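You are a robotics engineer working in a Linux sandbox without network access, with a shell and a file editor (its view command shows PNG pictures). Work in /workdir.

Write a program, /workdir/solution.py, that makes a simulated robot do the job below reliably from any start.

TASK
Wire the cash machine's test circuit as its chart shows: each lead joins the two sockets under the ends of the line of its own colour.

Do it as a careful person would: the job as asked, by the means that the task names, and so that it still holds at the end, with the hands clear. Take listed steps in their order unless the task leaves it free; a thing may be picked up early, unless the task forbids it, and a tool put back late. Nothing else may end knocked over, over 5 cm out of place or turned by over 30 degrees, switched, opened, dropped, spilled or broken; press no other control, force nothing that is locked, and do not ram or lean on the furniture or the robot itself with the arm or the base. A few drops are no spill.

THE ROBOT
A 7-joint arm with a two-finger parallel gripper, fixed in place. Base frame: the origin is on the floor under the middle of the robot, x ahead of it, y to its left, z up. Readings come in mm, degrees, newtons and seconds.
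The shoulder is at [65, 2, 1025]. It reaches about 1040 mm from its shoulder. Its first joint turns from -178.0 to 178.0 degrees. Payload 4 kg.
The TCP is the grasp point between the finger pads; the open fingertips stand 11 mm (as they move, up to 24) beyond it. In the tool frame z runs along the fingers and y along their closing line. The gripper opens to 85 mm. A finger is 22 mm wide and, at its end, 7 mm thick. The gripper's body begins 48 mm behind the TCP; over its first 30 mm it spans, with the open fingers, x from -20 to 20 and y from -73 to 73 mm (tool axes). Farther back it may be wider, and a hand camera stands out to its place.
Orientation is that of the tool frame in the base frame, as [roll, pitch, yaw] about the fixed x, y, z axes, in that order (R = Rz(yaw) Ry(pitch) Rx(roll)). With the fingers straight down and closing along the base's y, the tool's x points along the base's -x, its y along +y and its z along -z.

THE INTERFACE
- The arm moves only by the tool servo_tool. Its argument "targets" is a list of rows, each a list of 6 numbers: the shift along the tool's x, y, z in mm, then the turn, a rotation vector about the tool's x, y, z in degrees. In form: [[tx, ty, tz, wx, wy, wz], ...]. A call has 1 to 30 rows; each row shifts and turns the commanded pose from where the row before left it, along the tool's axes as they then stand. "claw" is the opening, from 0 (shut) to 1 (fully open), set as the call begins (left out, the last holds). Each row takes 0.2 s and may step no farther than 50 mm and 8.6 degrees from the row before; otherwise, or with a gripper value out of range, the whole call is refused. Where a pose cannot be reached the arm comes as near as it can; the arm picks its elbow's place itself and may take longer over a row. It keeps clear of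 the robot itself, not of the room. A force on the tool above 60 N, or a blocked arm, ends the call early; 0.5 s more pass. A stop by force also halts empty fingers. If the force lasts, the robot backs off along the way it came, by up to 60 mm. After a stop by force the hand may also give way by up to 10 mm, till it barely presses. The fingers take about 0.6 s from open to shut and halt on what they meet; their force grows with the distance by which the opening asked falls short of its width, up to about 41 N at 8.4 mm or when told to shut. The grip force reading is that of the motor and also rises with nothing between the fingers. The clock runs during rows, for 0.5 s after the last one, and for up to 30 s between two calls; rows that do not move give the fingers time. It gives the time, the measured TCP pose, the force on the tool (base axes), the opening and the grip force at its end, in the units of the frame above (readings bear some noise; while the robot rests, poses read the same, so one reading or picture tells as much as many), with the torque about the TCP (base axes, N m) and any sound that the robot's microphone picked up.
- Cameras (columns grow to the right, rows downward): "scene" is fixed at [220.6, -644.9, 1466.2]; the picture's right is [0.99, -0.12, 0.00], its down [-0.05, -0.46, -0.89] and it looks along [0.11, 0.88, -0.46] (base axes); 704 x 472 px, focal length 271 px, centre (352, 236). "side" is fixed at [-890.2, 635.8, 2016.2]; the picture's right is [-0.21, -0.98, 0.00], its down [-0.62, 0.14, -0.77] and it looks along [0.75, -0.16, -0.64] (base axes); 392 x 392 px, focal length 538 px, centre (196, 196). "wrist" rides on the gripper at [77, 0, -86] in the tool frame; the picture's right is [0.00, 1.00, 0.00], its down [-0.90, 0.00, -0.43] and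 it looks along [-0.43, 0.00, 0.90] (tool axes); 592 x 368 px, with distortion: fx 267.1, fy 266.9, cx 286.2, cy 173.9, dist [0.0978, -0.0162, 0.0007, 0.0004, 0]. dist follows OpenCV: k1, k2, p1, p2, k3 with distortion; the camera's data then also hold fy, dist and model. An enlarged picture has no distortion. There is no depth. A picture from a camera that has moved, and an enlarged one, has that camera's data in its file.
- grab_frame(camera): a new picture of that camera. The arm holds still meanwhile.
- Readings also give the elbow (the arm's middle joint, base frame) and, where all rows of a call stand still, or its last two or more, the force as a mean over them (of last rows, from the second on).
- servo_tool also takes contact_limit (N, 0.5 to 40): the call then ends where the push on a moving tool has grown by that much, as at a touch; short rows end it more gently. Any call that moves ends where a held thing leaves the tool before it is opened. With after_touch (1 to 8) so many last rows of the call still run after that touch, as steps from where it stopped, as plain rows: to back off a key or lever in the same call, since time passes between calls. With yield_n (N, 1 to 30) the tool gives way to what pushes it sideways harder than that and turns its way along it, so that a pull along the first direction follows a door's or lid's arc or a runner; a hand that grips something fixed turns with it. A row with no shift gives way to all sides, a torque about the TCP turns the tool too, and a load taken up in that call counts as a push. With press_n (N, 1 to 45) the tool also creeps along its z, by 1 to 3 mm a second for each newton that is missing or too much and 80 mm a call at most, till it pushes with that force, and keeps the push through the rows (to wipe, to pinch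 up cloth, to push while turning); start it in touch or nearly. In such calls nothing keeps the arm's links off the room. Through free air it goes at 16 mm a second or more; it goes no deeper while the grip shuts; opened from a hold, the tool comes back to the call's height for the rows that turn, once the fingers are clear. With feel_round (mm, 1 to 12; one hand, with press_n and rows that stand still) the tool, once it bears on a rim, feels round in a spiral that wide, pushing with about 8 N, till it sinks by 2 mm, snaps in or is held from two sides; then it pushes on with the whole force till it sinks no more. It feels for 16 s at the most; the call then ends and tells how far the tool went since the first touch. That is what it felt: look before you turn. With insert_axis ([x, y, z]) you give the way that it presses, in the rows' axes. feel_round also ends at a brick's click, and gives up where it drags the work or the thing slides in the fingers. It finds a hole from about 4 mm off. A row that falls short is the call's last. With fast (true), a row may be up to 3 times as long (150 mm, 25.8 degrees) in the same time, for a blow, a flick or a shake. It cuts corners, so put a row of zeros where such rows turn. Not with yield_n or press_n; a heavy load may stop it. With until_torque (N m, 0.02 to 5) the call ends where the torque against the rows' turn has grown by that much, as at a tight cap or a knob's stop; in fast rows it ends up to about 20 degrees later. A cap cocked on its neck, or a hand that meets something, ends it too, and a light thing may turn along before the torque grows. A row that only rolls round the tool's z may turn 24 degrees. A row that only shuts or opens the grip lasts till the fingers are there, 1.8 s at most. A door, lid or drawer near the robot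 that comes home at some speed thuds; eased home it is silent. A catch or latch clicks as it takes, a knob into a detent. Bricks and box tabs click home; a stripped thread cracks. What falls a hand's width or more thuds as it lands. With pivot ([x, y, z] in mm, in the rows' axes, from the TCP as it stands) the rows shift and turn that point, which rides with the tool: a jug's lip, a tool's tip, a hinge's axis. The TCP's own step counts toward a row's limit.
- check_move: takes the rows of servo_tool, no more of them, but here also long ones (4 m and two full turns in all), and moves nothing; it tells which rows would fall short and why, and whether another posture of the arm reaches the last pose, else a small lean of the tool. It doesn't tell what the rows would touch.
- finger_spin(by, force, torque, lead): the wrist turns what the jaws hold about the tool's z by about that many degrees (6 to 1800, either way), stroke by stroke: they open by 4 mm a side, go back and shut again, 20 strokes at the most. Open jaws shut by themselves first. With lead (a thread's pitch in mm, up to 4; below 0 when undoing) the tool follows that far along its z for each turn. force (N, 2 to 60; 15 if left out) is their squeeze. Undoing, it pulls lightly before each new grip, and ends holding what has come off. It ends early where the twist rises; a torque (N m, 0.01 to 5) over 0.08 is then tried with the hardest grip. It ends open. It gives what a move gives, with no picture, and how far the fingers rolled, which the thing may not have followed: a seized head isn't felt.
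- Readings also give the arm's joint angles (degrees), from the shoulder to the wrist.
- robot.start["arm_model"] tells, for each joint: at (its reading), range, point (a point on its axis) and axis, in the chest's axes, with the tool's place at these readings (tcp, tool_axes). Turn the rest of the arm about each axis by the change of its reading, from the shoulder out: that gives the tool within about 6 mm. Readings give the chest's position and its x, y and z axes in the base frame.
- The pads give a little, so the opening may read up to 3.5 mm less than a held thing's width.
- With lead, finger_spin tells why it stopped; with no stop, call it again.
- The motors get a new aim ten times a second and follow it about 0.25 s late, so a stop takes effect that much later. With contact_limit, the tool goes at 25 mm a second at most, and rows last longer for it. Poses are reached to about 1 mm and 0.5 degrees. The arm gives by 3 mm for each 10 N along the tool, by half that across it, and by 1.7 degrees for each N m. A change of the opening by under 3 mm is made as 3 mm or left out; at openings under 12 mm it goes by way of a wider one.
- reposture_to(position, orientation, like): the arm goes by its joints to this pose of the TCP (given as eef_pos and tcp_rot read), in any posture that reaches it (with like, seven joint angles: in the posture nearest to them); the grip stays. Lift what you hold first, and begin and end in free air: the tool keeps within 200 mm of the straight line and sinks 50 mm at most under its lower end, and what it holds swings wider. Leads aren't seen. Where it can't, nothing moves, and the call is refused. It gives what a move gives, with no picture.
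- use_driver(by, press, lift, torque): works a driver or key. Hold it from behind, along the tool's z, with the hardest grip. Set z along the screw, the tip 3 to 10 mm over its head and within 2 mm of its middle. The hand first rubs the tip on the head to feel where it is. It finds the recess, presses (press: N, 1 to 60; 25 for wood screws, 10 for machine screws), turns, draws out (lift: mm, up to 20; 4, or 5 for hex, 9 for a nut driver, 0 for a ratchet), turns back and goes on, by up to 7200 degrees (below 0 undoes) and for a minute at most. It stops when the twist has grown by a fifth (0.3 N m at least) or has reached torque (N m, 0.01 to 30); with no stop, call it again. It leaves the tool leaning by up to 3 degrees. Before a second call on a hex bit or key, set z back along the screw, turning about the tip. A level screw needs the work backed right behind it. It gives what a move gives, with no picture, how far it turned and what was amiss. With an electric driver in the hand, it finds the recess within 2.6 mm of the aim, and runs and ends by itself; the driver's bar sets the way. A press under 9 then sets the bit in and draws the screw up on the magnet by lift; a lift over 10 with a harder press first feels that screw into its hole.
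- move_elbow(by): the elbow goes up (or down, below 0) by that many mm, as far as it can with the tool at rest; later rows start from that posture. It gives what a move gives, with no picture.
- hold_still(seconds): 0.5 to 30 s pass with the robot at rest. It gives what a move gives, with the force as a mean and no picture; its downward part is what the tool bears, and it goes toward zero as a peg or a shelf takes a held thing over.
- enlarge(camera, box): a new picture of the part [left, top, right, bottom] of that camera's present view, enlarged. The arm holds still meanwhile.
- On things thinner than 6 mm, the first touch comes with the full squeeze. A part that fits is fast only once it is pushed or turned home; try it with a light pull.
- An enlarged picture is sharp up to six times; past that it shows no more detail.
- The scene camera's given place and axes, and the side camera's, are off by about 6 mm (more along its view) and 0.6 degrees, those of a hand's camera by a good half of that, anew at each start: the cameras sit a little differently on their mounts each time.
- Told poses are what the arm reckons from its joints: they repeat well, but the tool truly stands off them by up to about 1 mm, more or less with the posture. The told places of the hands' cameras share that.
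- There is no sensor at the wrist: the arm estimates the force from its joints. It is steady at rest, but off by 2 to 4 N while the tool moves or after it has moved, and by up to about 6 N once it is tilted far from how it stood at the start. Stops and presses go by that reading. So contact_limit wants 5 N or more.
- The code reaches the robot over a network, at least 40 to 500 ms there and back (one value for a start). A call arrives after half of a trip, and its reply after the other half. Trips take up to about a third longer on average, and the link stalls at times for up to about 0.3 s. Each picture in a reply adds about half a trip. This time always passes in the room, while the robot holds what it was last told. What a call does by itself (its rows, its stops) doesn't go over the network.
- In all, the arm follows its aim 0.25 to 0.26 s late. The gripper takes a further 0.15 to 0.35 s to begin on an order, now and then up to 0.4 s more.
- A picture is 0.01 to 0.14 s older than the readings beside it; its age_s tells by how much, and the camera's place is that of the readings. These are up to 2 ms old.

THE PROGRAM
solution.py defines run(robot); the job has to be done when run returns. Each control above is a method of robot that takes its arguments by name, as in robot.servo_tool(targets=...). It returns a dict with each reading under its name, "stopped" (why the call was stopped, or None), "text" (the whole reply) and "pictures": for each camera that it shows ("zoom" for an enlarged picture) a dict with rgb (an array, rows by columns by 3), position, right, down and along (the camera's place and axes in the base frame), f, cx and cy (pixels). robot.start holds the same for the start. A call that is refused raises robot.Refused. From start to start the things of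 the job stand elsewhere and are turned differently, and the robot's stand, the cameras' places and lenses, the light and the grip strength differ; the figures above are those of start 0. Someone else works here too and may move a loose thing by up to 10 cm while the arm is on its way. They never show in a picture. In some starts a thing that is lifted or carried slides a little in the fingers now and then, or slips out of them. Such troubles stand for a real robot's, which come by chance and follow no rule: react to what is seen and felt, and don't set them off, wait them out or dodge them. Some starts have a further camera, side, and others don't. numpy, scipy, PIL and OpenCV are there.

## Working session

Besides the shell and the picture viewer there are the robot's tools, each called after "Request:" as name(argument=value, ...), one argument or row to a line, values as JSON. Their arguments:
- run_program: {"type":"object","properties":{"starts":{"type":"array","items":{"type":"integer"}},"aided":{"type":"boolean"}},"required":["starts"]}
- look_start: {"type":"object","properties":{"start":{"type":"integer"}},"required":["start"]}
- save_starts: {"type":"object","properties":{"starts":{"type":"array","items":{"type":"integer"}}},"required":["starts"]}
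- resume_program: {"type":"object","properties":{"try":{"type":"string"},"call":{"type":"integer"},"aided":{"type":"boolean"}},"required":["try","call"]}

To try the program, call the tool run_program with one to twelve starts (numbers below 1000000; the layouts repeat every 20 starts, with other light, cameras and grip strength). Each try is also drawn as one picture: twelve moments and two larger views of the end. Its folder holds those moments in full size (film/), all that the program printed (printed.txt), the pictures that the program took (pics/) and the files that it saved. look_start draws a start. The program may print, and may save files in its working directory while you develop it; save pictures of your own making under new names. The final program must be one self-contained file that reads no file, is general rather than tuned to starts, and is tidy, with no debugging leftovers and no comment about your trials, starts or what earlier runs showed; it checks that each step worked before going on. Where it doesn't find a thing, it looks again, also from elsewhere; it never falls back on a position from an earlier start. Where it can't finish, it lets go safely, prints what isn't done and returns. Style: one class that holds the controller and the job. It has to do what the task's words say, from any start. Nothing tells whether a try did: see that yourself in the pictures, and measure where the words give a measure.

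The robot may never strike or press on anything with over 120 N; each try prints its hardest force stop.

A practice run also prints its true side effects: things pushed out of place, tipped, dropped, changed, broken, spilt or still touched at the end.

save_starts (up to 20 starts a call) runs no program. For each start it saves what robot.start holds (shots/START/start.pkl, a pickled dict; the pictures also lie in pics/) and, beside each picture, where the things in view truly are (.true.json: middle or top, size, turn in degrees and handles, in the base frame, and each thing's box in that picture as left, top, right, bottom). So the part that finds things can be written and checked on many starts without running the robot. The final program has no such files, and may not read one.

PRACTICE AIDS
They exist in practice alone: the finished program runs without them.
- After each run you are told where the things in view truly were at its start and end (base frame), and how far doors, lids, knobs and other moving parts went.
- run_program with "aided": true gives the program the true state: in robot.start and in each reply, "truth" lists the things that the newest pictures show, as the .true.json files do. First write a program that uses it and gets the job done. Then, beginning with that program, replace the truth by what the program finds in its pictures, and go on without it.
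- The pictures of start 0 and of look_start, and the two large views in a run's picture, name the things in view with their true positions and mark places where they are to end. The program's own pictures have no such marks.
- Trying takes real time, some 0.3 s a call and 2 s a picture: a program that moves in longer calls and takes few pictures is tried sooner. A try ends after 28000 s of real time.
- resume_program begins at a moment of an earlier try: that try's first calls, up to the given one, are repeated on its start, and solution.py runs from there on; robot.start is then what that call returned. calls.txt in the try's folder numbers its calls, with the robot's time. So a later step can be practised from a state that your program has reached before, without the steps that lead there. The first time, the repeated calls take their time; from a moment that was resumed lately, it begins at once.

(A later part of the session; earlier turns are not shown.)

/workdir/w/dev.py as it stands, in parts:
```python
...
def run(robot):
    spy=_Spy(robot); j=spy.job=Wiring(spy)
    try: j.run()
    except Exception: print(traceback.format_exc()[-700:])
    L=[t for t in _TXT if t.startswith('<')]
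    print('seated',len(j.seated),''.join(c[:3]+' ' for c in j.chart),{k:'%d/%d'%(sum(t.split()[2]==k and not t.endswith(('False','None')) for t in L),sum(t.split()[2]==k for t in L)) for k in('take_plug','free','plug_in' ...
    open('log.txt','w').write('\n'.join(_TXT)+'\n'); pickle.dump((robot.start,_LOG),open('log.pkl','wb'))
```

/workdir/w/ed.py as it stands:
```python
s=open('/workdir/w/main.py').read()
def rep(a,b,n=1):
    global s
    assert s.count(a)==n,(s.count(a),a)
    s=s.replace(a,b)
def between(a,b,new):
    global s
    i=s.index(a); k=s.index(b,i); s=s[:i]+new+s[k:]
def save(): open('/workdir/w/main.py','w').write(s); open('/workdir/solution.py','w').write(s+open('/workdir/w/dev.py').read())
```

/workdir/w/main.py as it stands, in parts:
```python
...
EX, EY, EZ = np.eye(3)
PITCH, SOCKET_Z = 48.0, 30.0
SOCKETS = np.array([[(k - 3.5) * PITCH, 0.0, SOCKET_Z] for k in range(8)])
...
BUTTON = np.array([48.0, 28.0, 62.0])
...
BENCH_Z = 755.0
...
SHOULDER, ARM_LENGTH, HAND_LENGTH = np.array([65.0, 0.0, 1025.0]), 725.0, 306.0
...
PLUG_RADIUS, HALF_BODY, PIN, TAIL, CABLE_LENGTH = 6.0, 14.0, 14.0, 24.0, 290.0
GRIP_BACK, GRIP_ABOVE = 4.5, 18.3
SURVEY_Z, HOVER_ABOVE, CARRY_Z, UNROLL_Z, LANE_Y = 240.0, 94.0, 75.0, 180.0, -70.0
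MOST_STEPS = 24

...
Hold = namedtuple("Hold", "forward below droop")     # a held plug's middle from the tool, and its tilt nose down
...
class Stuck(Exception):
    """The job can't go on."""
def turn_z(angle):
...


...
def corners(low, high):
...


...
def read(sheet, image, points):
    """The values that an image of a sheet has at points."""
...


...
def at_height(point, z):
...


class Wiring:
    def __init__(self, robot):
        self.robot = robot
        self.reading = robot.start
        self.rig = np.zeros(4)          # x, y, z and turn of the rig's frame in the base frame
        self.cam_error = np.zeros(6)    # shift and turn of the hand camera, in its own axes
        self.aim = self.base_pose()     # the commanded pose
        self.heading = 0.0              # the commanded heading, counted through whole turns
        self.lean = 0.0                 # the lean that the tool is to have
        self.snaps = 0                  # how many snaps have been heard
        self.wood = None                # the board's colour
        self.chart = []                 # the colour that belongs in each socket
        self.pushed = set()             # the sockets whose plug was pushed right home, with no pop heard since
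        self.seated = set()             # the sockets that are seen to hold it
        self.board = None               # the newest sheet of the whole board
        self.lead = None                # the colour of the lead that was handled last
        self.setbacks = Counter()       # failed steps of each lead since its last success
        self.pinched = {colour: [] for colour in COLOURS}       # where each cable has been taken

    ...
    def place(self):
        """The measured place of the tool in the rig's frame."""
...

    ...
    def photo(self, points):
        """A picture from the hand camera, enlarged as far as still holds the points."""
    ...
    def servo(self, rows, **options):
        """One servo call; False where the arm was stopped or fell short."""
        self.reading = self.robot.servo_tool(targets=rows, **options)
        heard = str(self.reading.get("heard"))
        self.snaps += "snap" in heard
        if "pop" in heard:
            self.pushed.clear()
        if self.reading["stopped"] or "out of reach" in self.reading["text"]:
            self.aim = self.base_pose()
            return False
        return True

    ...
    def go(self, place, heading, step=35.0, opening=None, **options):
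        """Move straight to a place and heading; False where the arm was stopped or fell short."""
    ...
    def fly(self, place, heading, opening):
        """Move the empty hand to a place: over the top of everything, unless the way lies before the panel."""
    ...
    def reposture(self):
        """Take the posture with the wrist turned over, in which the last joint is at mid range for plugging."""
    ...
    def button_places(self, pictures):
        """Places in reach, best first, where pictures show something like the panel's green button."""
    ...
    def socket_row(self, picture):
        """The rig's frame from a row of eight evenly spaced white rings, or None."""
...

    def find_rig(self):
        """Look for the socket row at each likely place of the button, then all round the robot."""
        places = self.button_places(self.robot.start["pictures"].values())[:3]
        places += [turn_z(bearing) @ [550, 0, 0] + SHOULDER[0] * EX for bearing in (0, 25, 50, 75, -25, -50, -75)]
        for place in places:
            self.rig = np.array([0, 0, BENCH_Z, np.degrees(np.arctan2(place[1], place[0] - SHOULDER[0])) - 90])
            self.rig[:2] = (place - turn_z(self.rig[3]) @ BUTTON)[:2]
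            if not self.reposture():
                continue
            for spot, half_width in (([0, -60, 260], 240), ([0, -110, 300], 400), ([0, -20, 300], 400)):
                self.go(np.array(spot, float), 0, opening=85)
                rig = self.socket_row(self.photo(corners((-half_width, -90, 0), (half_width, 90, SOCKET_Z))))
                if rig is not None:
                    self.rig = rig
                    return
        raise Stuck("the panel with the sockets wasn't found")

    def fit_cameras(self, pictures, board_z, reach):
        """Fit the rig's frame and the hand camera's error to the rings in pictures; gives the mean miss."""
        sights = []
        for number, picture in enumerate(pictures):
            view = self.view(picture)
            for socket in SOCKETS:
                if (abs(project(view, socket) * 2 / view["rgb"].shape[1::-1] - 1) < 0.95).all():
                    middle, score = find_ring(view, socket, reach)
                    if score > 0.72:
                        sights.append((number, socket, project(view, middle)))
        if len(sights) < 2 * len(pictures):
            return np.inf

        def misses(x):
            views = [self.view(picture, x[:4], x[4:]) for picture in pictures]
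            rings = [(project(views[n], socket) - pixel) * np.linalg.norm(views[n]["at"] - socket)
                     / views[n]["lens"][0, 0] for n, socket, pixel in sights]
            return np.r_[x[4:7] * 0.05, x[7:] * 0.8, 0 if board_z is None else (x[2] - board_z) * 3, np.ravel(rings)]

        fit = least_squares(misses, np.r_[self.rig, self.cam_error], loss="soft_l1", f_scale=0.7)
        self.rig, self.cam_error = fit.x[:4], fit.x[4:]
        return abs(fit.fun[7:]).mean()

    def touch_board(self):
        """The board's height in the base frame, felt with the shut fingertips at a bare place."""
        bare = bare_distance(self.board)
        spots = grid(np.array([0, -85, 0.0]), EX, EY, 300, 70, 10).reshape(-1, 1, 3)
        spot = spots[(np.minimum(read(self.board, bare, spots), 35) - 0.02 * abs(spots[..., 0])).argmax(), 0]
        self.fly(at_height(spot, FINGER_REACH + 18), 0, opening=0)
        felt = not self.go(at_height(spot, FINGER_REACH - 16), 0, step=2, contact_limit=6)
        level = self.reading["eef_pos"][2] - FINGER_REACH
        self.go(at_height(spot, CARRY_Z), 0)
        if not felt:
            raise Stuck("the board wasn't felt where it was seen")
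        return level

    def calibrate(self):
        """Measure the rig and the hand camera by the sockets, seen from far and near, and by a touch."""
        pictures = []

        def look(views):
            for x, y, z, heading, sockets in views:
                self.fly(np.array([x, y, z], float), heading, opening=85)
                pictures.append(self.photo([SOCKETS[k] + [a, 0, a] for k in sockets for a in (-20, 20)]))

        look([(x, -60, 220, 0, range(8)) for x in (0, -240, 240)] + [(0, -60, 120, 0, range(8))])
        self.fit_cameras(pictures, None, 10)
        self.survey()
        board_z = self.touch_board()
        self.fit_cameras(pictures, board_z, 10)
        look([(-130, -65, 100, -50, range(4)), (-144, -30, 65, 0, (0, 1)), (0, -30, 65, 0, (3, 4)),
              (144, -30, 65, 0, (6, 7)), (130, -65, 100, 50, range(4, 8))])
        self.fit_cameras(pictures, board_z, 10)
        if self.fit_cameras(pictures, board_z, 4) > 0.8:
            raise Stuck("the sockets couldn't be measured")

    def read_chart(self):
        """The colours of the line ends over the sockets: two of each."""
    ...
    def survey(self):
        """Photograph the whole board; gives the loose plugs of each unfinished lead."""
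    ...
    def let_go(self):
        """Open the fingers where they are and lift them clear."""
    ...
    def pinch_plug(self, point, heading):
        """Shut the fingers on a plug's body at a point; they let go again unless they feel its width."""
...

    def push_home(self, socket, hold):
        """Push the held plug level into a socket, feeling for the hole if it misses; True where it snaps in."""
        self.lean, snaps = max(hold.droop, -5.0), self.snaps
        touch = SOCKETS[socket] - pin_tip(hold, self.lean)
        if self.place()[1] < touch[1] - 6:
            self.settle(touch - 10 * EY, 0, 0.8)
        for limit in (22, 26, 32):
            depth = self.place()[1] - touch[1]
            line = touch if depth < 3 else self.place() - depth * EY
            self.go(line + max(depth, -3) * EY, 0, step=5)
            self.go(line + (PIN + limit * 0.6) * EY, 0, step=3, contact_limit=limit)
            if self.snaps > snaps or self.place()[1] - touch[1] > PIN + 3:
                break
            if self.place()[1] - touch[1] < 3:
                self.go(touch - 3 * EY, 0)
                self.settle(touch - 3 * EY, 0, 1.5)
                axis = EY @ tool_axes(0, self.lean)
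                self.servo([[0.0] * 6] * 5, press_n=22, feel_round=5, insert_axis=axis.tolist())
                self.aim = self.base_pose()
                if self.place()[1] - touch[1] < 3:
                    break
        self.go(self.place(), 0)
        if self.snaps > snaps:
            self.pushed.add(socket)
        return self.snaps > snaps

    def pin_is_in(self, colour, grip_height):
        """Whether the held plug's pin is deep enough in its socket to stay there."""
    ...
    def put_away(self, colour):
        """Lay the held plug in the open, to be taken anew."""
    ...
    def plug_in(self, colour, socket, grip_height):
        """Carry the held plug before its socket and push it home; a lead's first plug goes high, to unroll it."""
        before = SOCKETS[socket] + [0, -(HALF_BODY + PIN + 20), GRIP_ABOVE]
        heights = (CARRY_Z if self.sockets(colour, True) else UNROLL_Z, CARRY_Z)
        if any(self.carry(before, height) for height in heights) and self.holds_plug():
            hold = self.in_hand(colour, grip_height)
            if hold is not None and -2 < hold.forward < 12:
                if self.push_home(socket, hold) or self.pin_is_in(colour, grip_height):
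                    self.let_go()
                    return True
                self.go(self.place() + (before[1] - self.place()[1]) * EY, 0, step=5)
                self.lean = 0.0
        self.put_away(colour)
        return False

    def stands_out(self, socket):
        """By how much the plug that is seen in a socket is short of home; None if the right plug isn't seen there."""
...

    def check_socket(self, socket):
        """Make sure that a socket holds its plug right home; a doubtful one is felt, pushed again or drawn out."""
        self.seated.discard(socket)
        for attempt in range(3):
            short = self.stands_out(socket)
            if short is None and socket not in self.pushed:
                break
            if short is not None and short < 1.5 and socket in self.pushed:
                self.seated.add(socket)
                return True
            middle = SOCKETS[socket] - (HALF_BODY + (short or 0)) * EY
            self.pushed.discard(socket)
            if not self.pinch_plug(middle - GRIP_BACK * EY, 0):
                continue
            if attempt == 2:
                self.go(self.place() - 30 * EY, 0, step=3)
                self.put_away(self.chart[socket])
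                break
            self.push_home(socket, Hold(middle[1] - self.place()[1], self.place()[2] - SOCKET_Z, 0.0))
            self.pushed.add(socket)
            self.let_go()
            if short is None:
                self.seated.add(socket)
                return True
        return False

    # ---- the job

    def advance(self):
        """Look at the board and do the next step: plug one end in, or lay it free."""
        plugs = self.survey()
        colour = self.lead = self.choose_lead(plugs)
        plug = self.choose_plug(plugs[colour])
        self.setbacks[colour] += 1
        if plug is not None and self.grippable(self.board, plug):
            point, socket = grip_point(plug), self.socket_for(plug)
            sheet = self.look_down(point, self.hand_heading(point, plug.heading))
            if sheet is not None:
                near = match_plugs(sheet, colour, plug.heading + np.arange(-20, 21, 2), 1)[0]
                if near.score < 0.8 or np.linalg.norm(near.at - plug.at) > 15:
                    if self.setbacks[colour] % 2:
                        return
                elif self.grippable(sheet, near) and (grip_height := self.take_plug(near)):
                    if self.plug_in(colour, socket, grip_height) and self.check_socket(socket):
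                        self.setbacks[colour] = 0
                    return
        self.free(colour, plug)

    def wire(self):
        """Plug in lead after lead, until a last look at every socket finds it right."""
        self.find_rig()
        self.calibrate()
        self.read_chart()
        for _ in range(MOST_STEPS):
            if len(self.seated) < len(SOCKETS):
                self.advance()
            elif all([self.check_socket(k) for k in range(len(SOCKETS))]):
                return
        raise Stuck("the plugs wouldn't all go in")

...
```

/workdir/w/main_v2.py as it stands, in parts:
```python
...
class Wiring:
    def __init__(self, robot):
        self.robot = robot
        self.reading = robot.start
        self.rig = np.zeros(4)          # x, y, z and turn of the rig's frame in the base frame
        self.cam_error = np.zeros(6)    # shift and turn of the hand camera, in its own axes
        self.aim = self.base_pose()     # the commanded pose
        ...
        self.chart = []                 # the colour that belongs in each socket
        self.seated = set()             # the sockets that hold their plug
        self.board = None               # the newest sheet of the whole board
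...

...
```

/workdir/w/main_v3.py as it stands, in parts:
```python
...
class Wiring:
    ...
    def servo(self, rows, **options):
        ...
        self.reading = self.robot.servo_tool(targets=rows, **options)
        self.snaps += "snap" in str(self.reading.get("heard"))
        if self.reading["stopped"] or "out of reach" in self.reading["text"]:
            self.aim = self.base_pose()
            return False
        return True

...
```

View /workdir/runs/019_start22/film.png

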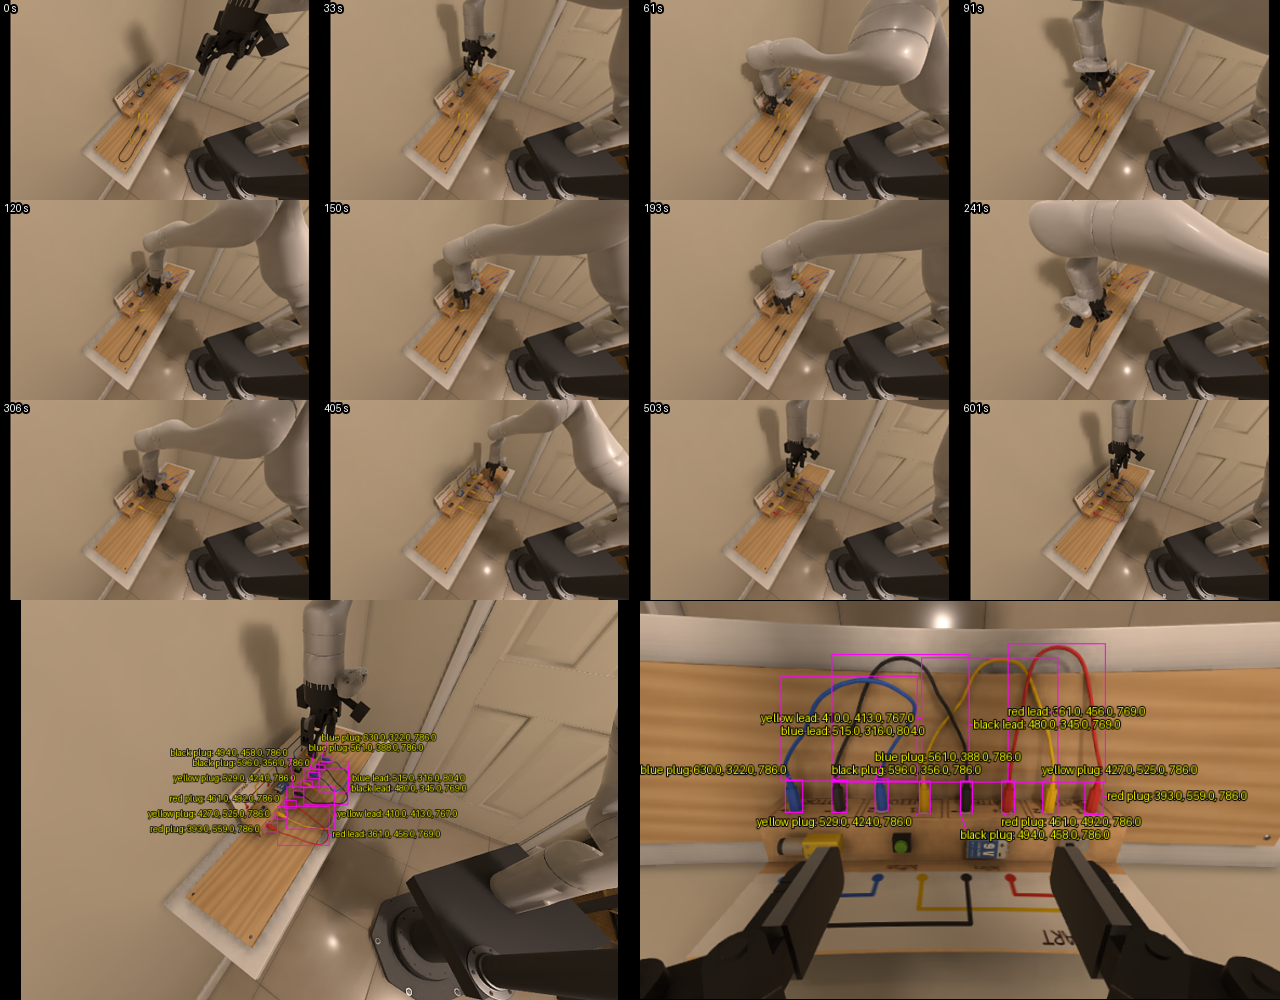

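```bash
cd /workdir && sed -n '388,405p' runs/019_start22/log.txt | sed 's/stopped in row.*/STOP/' | cut -c1-150; cd w && python3 - <<'E'
from ed import *
rep("        self.pushed = set()             # the sockets whose plug was pushed right home, with no pop heard since\n","")
rep("# the sockets that are seen to hold it","# the sockets that hold their plug")
rep('''        heard = str(self.reading.get("heard"))
        self.snaps += "snap" in heard
        if "pop" in heard:
            self.pushed.clear()
''','''        self.snaps += "snap" in str(self.reading.get("heard"))
''')
rep('''        if self.snaps > snaps:
            self.pushed.add(socket)
''','')
rep("def push_home(self, socket, hold):","def push_home(self, socket, hold, forces):")
rep("for limit in (22, 26, 32):","for force in forces:")
rep("self.go(line + (PIN + limit * 0.6) * EY, 0, step=3, contact_limit=limit)","self.go(line + (PIN + 0.6 * force) * EY, 0, step=3, contact_limit=force)")
rep('''                if self.push_home(socket, hold) or self.pin_is_in(colour, grip_height):
                    self.let_go()
                    return True
''','''                snapped = self.push_home(socket, hold, forces=(22, 26, 32))
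                if snapped or self.pin_is_in(colour, grip_height):
                    self.let_go()
                    return self.check_socket(socket, press=not snapped)
''')
between('    def check_socket','    # ---- the job','''    def check_socket(self, socket, press):
        """Make sure that a socket holds its plug right home, if asked after one more push in a fresh grip.

        A plug that stands out is pushed again and at last drawn out; one that isn't seen is felt for.
        """
        self.seated.discard(socket)
        for attempt in range(3):
            short = self.stands_out(socket)
            if short is not None and short < 1.5 and not (press and attempt == 0):
                self.seated.add(socket)
                break
            middle = SOCKETS[socket] - (HALF_BODY + (short or 0)) * EY
            if not self.pinch_plug(middle - GRIP_BACK * EY, 0):
                if short is None:
                    break
            elif attempt == 2:
                self.go(self.place() - 30 * EY, 0, step=3)
                self.put_away(self.chart[socket])
            else:
                hold = Hold(middle[1] - self.place()[1], self.place()[2] - SOCKET_Z, 0.0)
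                self.push_home(socket, hold, forces=(24 + 8 * attempt,))
                self.let_go()
                if short is None:
                    self.seated.add(socket)
                    break
        return socket in self.seated

''')
rep("if self.plug_in(colour, socket, grip_height) and self.check_socket(socket):","if self.plug_in(colour, socket, grip_height):")
rep("all([self.check_socket(k) for k in range(len(SOCKETS))])","all([self.check_socket(k, press=True) for k in range(len(SOCKETS))])")
rep('''"""Plug in lead after lead, until a last look at every socket finds it right."""''','''"""Plug in lead after lead, until a last push and look at every socket finds it right."""''')
save()
d=open('dev.py').read()
d=d.replace("'snapped',len(j.pushed),","'snaps',j.snaps,")
open('dev.py','w').write(d); save()
E
cat > ends.py <<'E'
"""paste-free check: reads the end truth from a run folder if it is there"""
E
ls ../runs/019_start22; cd ..; python3 -c "import solution"
```

```text
> plug_in [red 2 28.0]
    #334 servo_ {'contact_limit': 12} t525 p[94.9, -91.5, 74.5] aim[95.4, -90.1, 75.0] h-76 F[-4.0, 0.5, 0.4] w12.5 j[44, -39] 
    #335 servo_ {'contact_limit': 12} t525 p[95.0, -91.7, 74.0] aim[95.4, -90.1, 75.0] h-76 F[-4.0, 0.4, 0.4] w12.5 j[44, -39] 
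    #336 servo_ {'contact_limit': 12} t530 p[-0.3, -77.7, 74.3] aim[-72.0, -70.0, 75.0] h-76 F[2.5, 4.7, -1.7] w12.5 j[34, -9] STOP
    #337 servo_ {'contact_limit': 12} t531 p[-0.4, -77.3, 74.4] aim[-0.3, -77.7, 75.0] h-30 F[2.0, 5.7, -1.1] w12.5 j[34, -8] 
    #338 servo_ {'contact_limit': 12} t532 p[-0.4, -77.3, 74.5] aim[-0.3, -77.7, 75.0] h-30 F[2.0, 5.7, -1.0] w12.5 j[34, -8] 
    #339 servo_ {'contact_limit': 12} t534 p[-12.0, -70.4, 74.9] aim[-72.0, -70.0, 75.0] h-30 F[4.9, 6.0, -0.2] w12.5 j[32, -1] STOP
    #340 servo_ {'contact_limit': 12} t535 p[-11.6, -70.5, 74.9] aim[-12.0, -70.4, 75.0] h-19 F[5.4, 5.7, -1.1] w12.5 j[31, -1] 
< #340 open_place [red [-12.0, -70.4, 74.9] -18.9 4.5] = [[-60.0, -75.0, 6.0] -15]
> set_down [[-60.0, -75.0, 6.0] -15]
    #341 servo_ {'contact_limit': 12} t536 p[-13.1, -70.0, 74.7] aim[-60.0, -75.0, 74.9] h-19 F[4.4, 5.0, -1.3] w12.5 j[32, 0] STOP
    #342 servo_ {'contact_limit': 6} t539 p[-12.6, -68.9, 45.6] aim[-13.1, -70.0, 30.0] h-18 F[1.6, 2.5, 2.1] w12.5 j[30, 2] STOP
    #343 servo_ {'claw': 0.24705882352941178} t540 p[-13.5, -69.6, 45.5] aim[-12.6, -68.9, 45.6] h-17 F[0.4, 3.4, 1.0] w21.1 j[30, 2] 
    #344 servo_  t541 p[-13.5, -69.7, 45.5] aim[-12.6, -68.9, 45.6] h-17 F[0.4, 3.5, 1.0] w21.1 j[30, 2] 
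    #345 servo_  t542 p[-14.4, -70.2, 64.7] aim[-13.5, -69.7, 65.5] h-17 F[0.6, 1.3, -2.0] w21.4 j[31, 1] 
    #346 servo_  t543 p[-9.0, -70.2, 105.9] aim[-14.4, -70.2, 110.0] h-17 F[7.6, 7.1, -6.9] w22.1 j[32, 0] 
< #346 set_down [[-60.0, -75.0, 6.0] -15] = None
< #346 put_away [red] = None
calls.txt
film
film.png
log.pkl
log.txt
pics
printed.txt
solution.py
```

Request:
run_program(
  starts=[42,47,29,39,33,31],
)

```text
start 42: the program ran to its end; ended at 694 s after 483 calls; force stops 0; side effects: none; picture: runs/020_start42/film.png
truly, at the start (base frame, mm): red lead middle [633.0, 231.0, 758.0]; red plug middle [560.0, 302.0, 762.0], turned 32.0 degrees; red plug middle [601.0, 327.0, 762.0], turned 31.0 degrees; yellow lead middle [294.0, 561.0, 759.0]; yellow plug middle [375.0, 495.0, 762.0], turned 72.0 degrees; yellow plug middle [390.0, 541.0, 762.0], turned 72.0 degrees; black lead middle [222.0, 613.0, 758.0]; black plug middle [277.0, 527.0, 762.0], turned 46.0 degrees; black plug middle [311.0, 562.0, 762.0], turned 46.0 degrees; blue lead middle [655.0, 142.0, 759.0]; blue plug middle [596.0, 226.0, 762.0], turned 22.0 degrees; blue plug middle [642.0, 243.0, 762.0], turned 19.0 degrees
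truly, at the end (base frame, mm): red lead middle [361.0, 456.0, 770.0]; red plug middle [393.0, 560.0, 786.0], turned -43.0 degrees; red plug middle [461.0, 492.0, 786.0], turned 89.0 degrees; yellow lead middle [410.0, 414.0, 768.0]; yellow plug middle [529.0, 424.0, 786.0], turned 137.0 degrees; yellow plug middle [427.0, 526.0, 786.0], turned 137.0 degrees; black lead middle [480.0, 343.0, 768.0]; black plug middle [596.0, 356.0, 786.0], turned 138.0 degrees; black plug middle [495.0, 458.0, 786.0], turned 138.0 degrees; blue lead middle [538.0, 281.0, 796.0]; blue plug middle [563.0, 390.0, 786.0], turned -42.0 degrees; blue plug middle [630.0, 322.0, 786.0], turned -44.0 degrees
Done: all eight plugs are in their sockets.
seated 8 red yel red bla yel blu bla blu  {'take_plug': '8/8', 'free': '1/1', 'plug_in': '8/8', 'push_home': '8/16', 'check_socket': '16/16'} snaps 8 feel 0 cpu 19

start 47: the program ran to its end; ended at 706 s after 484 calls; force stops 0; side effects: none; picture: runs/020_start47/film.png
truly, at the start (base frame, mm): red lead middle [697.0, 128.0, 758.0]; red plug middle [614.0, 187.0, 762.0], turned 41.0 degrees; red plug middle [650.0, 219.0, 762.0], turned 41.0 degrees; yellow lead middle [337.0, 487.0, 758.0]; yellow plug middle [395.0, 403.0, 762.0], turned 48.0 degrees; yellow plug middle [427.0, 439.0, 762.0], turned 49.0 degrees; black lead middle [256.0, 510.0, 760.0]; black plug middle [353.0, 472.0, 763.0], turned 77.0 degrees; black plug middle [356.0, 520.0, 763.0], turned 75.0 degrees; blue lead middle [758.0, 47.0, 759.0]; blue plug middle [674.0, 105.0, 762.0], turned 42.0 degrees; blue plug middle [710.0, 135.0, 763.0], turned 38.0 degrees
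truly, at the end (base frame, mm): red lead middle [395.0, 352.0, 768.0]; red plug middle [428.0, 453.0, 786.0], turned -42.0 degrees; red plug middle [496.0, 386.0, 786.0], turned 127.0 degrees; yellow lead middle [448.0, 303.0, 770.0]; yellow plug middle [564.0, 318.0, 786.0], turned 139.0 degrees; yellow plug middle [462.0, 419.0, 786.0], turned 137.0 degrees; black lead middle [515.0, 237.0, 768.0]; black plug middle [632.0, 250.0, 786.0], turned 138.0 degrees; black plug middle [530.0, 352.0, 786.0], turned 136.0 degrees; blue lead middle [560.0, 188.0, 769.0]; blue plug middle [598.0, 284.0, 786.0], turned -44.0 degrees; blue plug middle [666.0, 216.0, 786.0], turned -42.0 degrees
Done: all eight plugs are in their sockets.
seated 8 red yel red bla yel blu bla blu  {'take_plug': '8/8', 'free': '1/1', 'plug_in': '8/8', 'push_home': '8/16', 'check_socket': '16/16'} snaps 8 feel 0 cpu 19

start 29: the program ran to its end; ended at 818 s after 528 calls; force stops 0; side effects: none; picture: runs/020_start29/film.png
truly, at the start (base frame, mm): red lead middle [631.0, 131.0, 758.0]; red plug middle [540.0, 170.0, 762.0], turned 52.0 degrees; red plug middle [566.0, 211.0, 762.0], turned 51.0 degrees; yellow lead middle [273.0, 516.0, 758.0]; yellow plug middle [286.0, 414.0, 762.0], turned 20.0 degrees; yellow plug middle [330.0, 433.0, 762.0], turned 21.0 degrees; black lead middle [213.0, 566.0, 760.0]; black plug middle [282.0, 489.0, 763.0], turned 54.0 degrees; black plug middle [311.0, 535.0, 762.0], turned 56.0 degrees; blue lead middle [667.0, 51.0, 760.0]; blue plug middle [572.0, 103.0, 762.0], turned 51.0 degrees; blue plug middle [620.0, 137.0, 762.0], turned 45.0 degrees
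truly, at the end (base frame, mm): red lead middle [325.0, 351.0, 768.0]; red plug middle [357.0, 453.0, 786.0], turned -43.0 degrees; red plug middle [425.0, 385.0, 786.0], turned 125.0 degrees; yellow lead middle [374.0, 306.0, 771.0]; yellow plug middle [493.0, 318.0, 786.0], turned 138.0 degrees; yellow plug middle [391.0, 419.0, 786.0], turned 137.0 degrees; black lead middle [444.0, 237.0, 768.0]; black plug middle [561.0, 250.0, 786.0], turned 138.0 degrees; black plug middle [459.0, 352.0, 786.0], turned 138.0 degrees; blue lead middle [492.0, 184.0, 769.0]; blue plug middle [527.0, 284.0, 786.0], turned -42.0 degrees; blue plug middle [595.0, 216.0, 786.0], turned -36.0 degrees
Done: all eight plugs are in their sockets.
seated 8 red yel red bla yel blu bla blu  {'take_plug': '8/9', 'free': '2/2', 'plug_in': '8/8', 'push_home': '8/17', 'check_socket': '16/16'} snaps 8 feel 0 cpu 20

start 39: the program ran to its end; ended at 680 s after 469 calls; force stops 0; side effects: none; picture: runs/020_start39/film.png
truly, at the start (base frame, mm): red lead middle [757.0, 15.0, 758.0]; red plug middle [674.0, 73.0, 762.0], turned 41.0 degrees; red plug middle [710.0, 105.0, 762.0], turned 41.0 degrees; yellow lead middle [340.0, 517.0, 758.0]; yellow plug middle [356.0, 417.0, 762.0], turned 23.0 degrees; yellow plug middle [400.0, 435.0, 762.0], turned 21.0 degrees; black lead middle [310.0, 585.0, 760.0]; black plug middle [364.0, 501.0, 762.0], turned 42.0 degrees; black plug middle [390.0, 525.0, 762.0], turned 41.0 degrees; blue lead middle [721.0, 123.0, 758.0]; blue plug middle [619.0, 121.0, 762.0], turned 46.0 degrees; blue plug middle [653.0, 155.0, 762.0], turned 46.0 degrees
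truly, at the end (base frame, mm): red lead middle [391.0, 357.0, 769.0]; red plug middle [428.0, 453.0, 786.0], turned -43.0 degrees; red plug middle [496.0, 386.0, 786.0], turned -44.0 degrees; yellow lead middle [448.0, 304.0, 770.0]; yellow plug middle [564.0, 318.0, 786.0], turned 136.0 degrees; yellow plug middle [462.0, 420.0, 786.0], turned 135.0 degrees; black lead middle [515.0, 237.0, 768.0]; black plug middle [632.0, 250.0, 786.0], turned 136.0 degrees; black plug middle [530.0, 352.0, 786.0], turned 136.0 degrees; blue lead middle [593.0, 170.0, 772.0]; blue plug middle [598.0, 284.0, 786.0], turned -43.0 degrees; blue plug middle [666.0, 216.0, 786.0], turned -44.0 degrees
Done: all eight plugs are in their sockets.
seated 8 red yel red bla yel blu bla blu  {'take_plug': '8/8', 'free': '1/1', 'plug_in': '8/8', 'push_home': '8/16', 'check_socket': '16/16'} snaps 8 feel 0 cpu 19

start 33: the program ran to its end; ended at 852 s after 489 calls; force stops 0; side effects: none; picture: runs/020_start33/film.png
truly, at the start (base frame, mm): red lead middle [680.0, 214.0, 759.0]; red plug middle [585.0, 244.0, 762.0], turned 63.0 degrees; red plug middle [607.0, 287.0, 762.0], turned 63.0 degrees; yellow lead middle [317.0, 545.0, 758.0]; yellow plug middle [391.0, 475.0, 762.0], turned 60.0 degrees; yellow plug middle [415.0, 516.0, 762.0], turned 60.0 degrees; black lead middle [238.0, 611.0, 759.0]; black plug middle [306.0, 536.0, 763.0], turned 53.0 degrees; black plug middle [334.0, 576.0, 762.0], turned 56.0 degrees; blue lead middle [757.0, 161.0, 758.0]; blue plug middle [667.0, 207.0, 762.0], turned 49.0 degrees; blue plug middle [698.0, 244.0, 762.0], turned 49.0 degrees
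truly, at the end (base frame, mm): red lead middle [393.0, 424.0, 768.0]; red plug middle [428.0, 524.0, 786.0], turned -43.0 degrees; red plug middle [496.0, 456.0, 786.0], turned -39.0 degrees; yellow lead middle [448.0, 374.0, 770.0]; yellow plug middle [564.0, 388.0, 786.0], turned 138.0 degrees; yellow plug middle [462.0, 490.0, 786.0], turned 137.0 degrees; black lead middle [514.0, 309.0, 768.0]; black plug middle [632.0, 321.0, 786.0], turned 138.0 degrees; black plug middle [530.0, 422.0, 786.0], turned 137.0 degrees; blue lead middle [564.0, 253.0, 768.0]; blue plug middle [598.0, 355.0, 786.0], turned -42.0 degrees; blue plug middle [666.0, 287.0, 786.0], turned -39.0 degrees
Done: all eight plugs are in their sockets.
seated 8 red yel red bla yel blu bla blu  {'take_plug': '8/8', 'free': '2/2', 'plug_in': '8/8', 'push_home': '8/16', 'check_socket': '16/16'} snaps 8 feel 0 cpu 20

start 31: the program ran to its end; ended at 814 s after 511 calls; force stops 0; side effects: none; picture: runs/020_start31/film.png
truly, at the start (base frame, mm): red lead middle [671.0, 149.0, 758.0]; red plug middle [590.0, 211.0, 762.0], turned 39.0 degrees; red plug middle [627.0, 240.0, 762.0], turned 39.0 degrees; yellow lead middle [261.0, 487.0, 758.0]; yellow plug middle [337.0, 421.0, 762.0], turned 63.0 degrees; yellow plug middle [360.0, 463.0, 762.0], turned 63.0 degrees; black lead middle [279.0, 621.0, 758.0]; black plug middle [332.0, 534.0, 762.0], turned 45.0 degrees; blue lead middle [759.0, 84.0, 759.0]; blue plug middle [682.0, 151.0, 763.0], turned 32.0 degrees; blue plug middle [721.0, 178.0, 762.0], turned 36.0 degrees
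truly, at the end (base frame, mm): red lead middle [362.0, 385.0, 768.0]; red plug middle [393.0, 489.0, 786.0], turned -42.0 degrees; red plug middle [461.0, 421.0, 786.0], turned -41.0 degrees; yellow lead middle [414.0, 339.0, 768.0]; yellow plug middle [529.0, 353.0, 786.0], turned 136.0 degrees; yellow plug middle [427.0, 455.0, 786.0], turned 137.0 degrees; black lead middle [478.0, 275.0, 772.0]; black plug middle [596.0, 285.0, 786.0], turned 137.0 degrees; black plug middle [495.0, 387.0, 786.0], turned 138.0 degrees; blue lead middle [529.0, 244.0, 772.0]; blue plug middle [563.0, 319.0, 786.0], turned -44.0 degrees; blue plug middle [630.0, 251.0, 786.0], turned -43.0 degrees
Done: all eight plugs are in their sockets.
seated 8 red yel red bla yel blu bla blu  {'take_plug': '8/9', 'free': '2/2', 'plug_in': '8/8', 'push_home': '8/16', 'check_socket': '16/16'} snaps 8 feel 0 cpu 21
```

```bash
cd /workdir/w && python3 - <<'E'
from ed import *
between('    def find_rig','    def fit_cameras','''    def find_rig(self):
        """Look for the socket row at each likely place of the button, then all round the robot, and measure it."""
        places = self.button_places(self.robot.start["pictures"].values())[:3]
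        places += [turn_z(bearing) @ [550, 0, 0] + SHOULDER[0] * EX for bearing in (0, 25, 50, 75, -25, -50, -75)]
        for place in places:
            turn = np.degrees(np.arctan2(place[1], place[0] - SHOULDER[0])) - 90
            guess = self.rig = np.array([*(place - turn_z(turn) @ BUTTON)[:2], BENCH_Z, turn])
            if not self.reposture():
                continue
            for spot, half_width in (([0, -60, 260], 240), ([0, -110, 300], 400), ([0, -20, 300], 400)):
                self.fly(np.array(spot, float), 0, opening=85)
                rig = self.socket_row(self.photo(corners((-half_width, -90, 0), (half_width, 90, SOCKET_Z))))
                if rig is not None:
                    self.rig = rig
                    if self.calibrate():
                        return
                    self.go(at_height(self.place(), SURVEY_Z), self.heading)
                    self.rig, self.cam_error, self.wood = guess, np.zeros(6), None
        raise Stuck("the panel with the sockets wasn't found")

''')
rep('''felt with the shut fingertips at a bare place."""''','''felt with the shut fingertips at a bare place; None if not felt."""''')
rep('''        if not felt:
            raise Stuck("the board wasn't felt where it was seen")
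        return level
''','''        return level if felt else None
''')
rep('''seen from far and near, and by a touch."""''','''seen from far and near, and by a touch; True if it fits."""''')
rep('''        self.fit_cameras(pictures, None, 10)
        self.survey()
        board_z = self.touch_board()
''','''        if self.fit_cameras(pictures, None, 10) > 2.5:
            return False
        self.survey()
        board_z = self.touch_board()
        if board_z is None:
            return False
''')
rep('''        if self.fit_cameras(pictures, board_z, 4) > 0.8:
            raise Stuck("the sockets couldn't be measured")
''','''        return self.fit_cameras(pictures, board_z, 4) < 0.8
''')
rep("        self.calibrate()\n        self.read_chart()","        self.read_chart()")
rep("MOST_STEPS = 24","MOST_STEPS = 50")
save()
E
awk 'length>120{print FILENAME": "FNR": "length}' main.py; grep -h "fit_cameras" ../runs/0{18,19,20}*/log.txt | awk '{k=(NR-1)%4; v=$NF; if(v>m[k])m[k]=v} END{print m[0],m[1],m[2],m[3]}'; grep -h "touch_board" -B3 ../runs/0{18,19,20}*/log.txt | grep contact_limit | sed 's/.* p\[\([^]]*\)\].*/\1/' | awk '{printf "%s ", $3}'; echo; grep -c . main.py; head -8 ../runs/020_start31/log.txt | cut -c1-140
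```

```text
main.py: 577: 122
0.3 0.3 0.3 0.3
25.4 24.3 23.7 26.9 27.2 23.5 20.4 24.4 18.5 26.2 28.3 23.6 24.0 29.0 19.4 30.3 25.2 28.1 23.0 29.9 32.0 23.5 27.3 23.1 
825
    #1 repost  t18 p[48.2, -212.5, 360.0] aim[-233.1, -357.9, 402.1] h0 F[-1.1, 0.8, 0.3] w85.1 j[80, 24] 
    #2 move_e  t20 p[48.3, -212.6, 360.1] aim[48.2, -212.5, 360.0] h0 F[-1.2, 0.9, 0.1] w85.1 j[57, 13] out of reach, approached as far as t
    #3 servo_ {'claw': 1.0} t22 p[0.4, -59.5, 259.2] aim[0.0, -60.0, 260.0] h0 F[-0.3, 0.2, 0.3] w85.1 j[49, 15] 
    #5 servo_ {'claw': 1.0} t23 p[1.5, -60.0, 264.0] aim[0.0, -60.0, 264.4] h0 F[-0.4, 0.4, -0.8] w85.1 j[47, 25] 
    #6 servo_ {'claw': 1.0} t24 p[0.1, -60.5, 219.4] aim[0.0, -60.0, 220.0] h0 F[-1.3, 1.1, 0.8] w85.1 j[46, 26] 
    #8 servo_ {'claw': 1.0} t27 p[-239.5, -59.7, 218.0] aim[-240.0, -60.0, 220.0] h0 F[0.3, 1.6, -0.8] w85.1 j[45, 0] 
    #10 servo_ {'claw': 1.0} t30 p[240.8, -59.9, 220.9] aim[240.0, -60.0, 220.0] h0 F[-1.3, 0.3, -1.1] w85.1 j[43, 45] 
    #12 servo_ {'claw': 1.0} t33 p[0.3, -60.3, 220.7] aim[0.0, -60.0, 220.9] h0 F[-0.4, -0.4, -0.7] w85.1 j[46, 26] 
```

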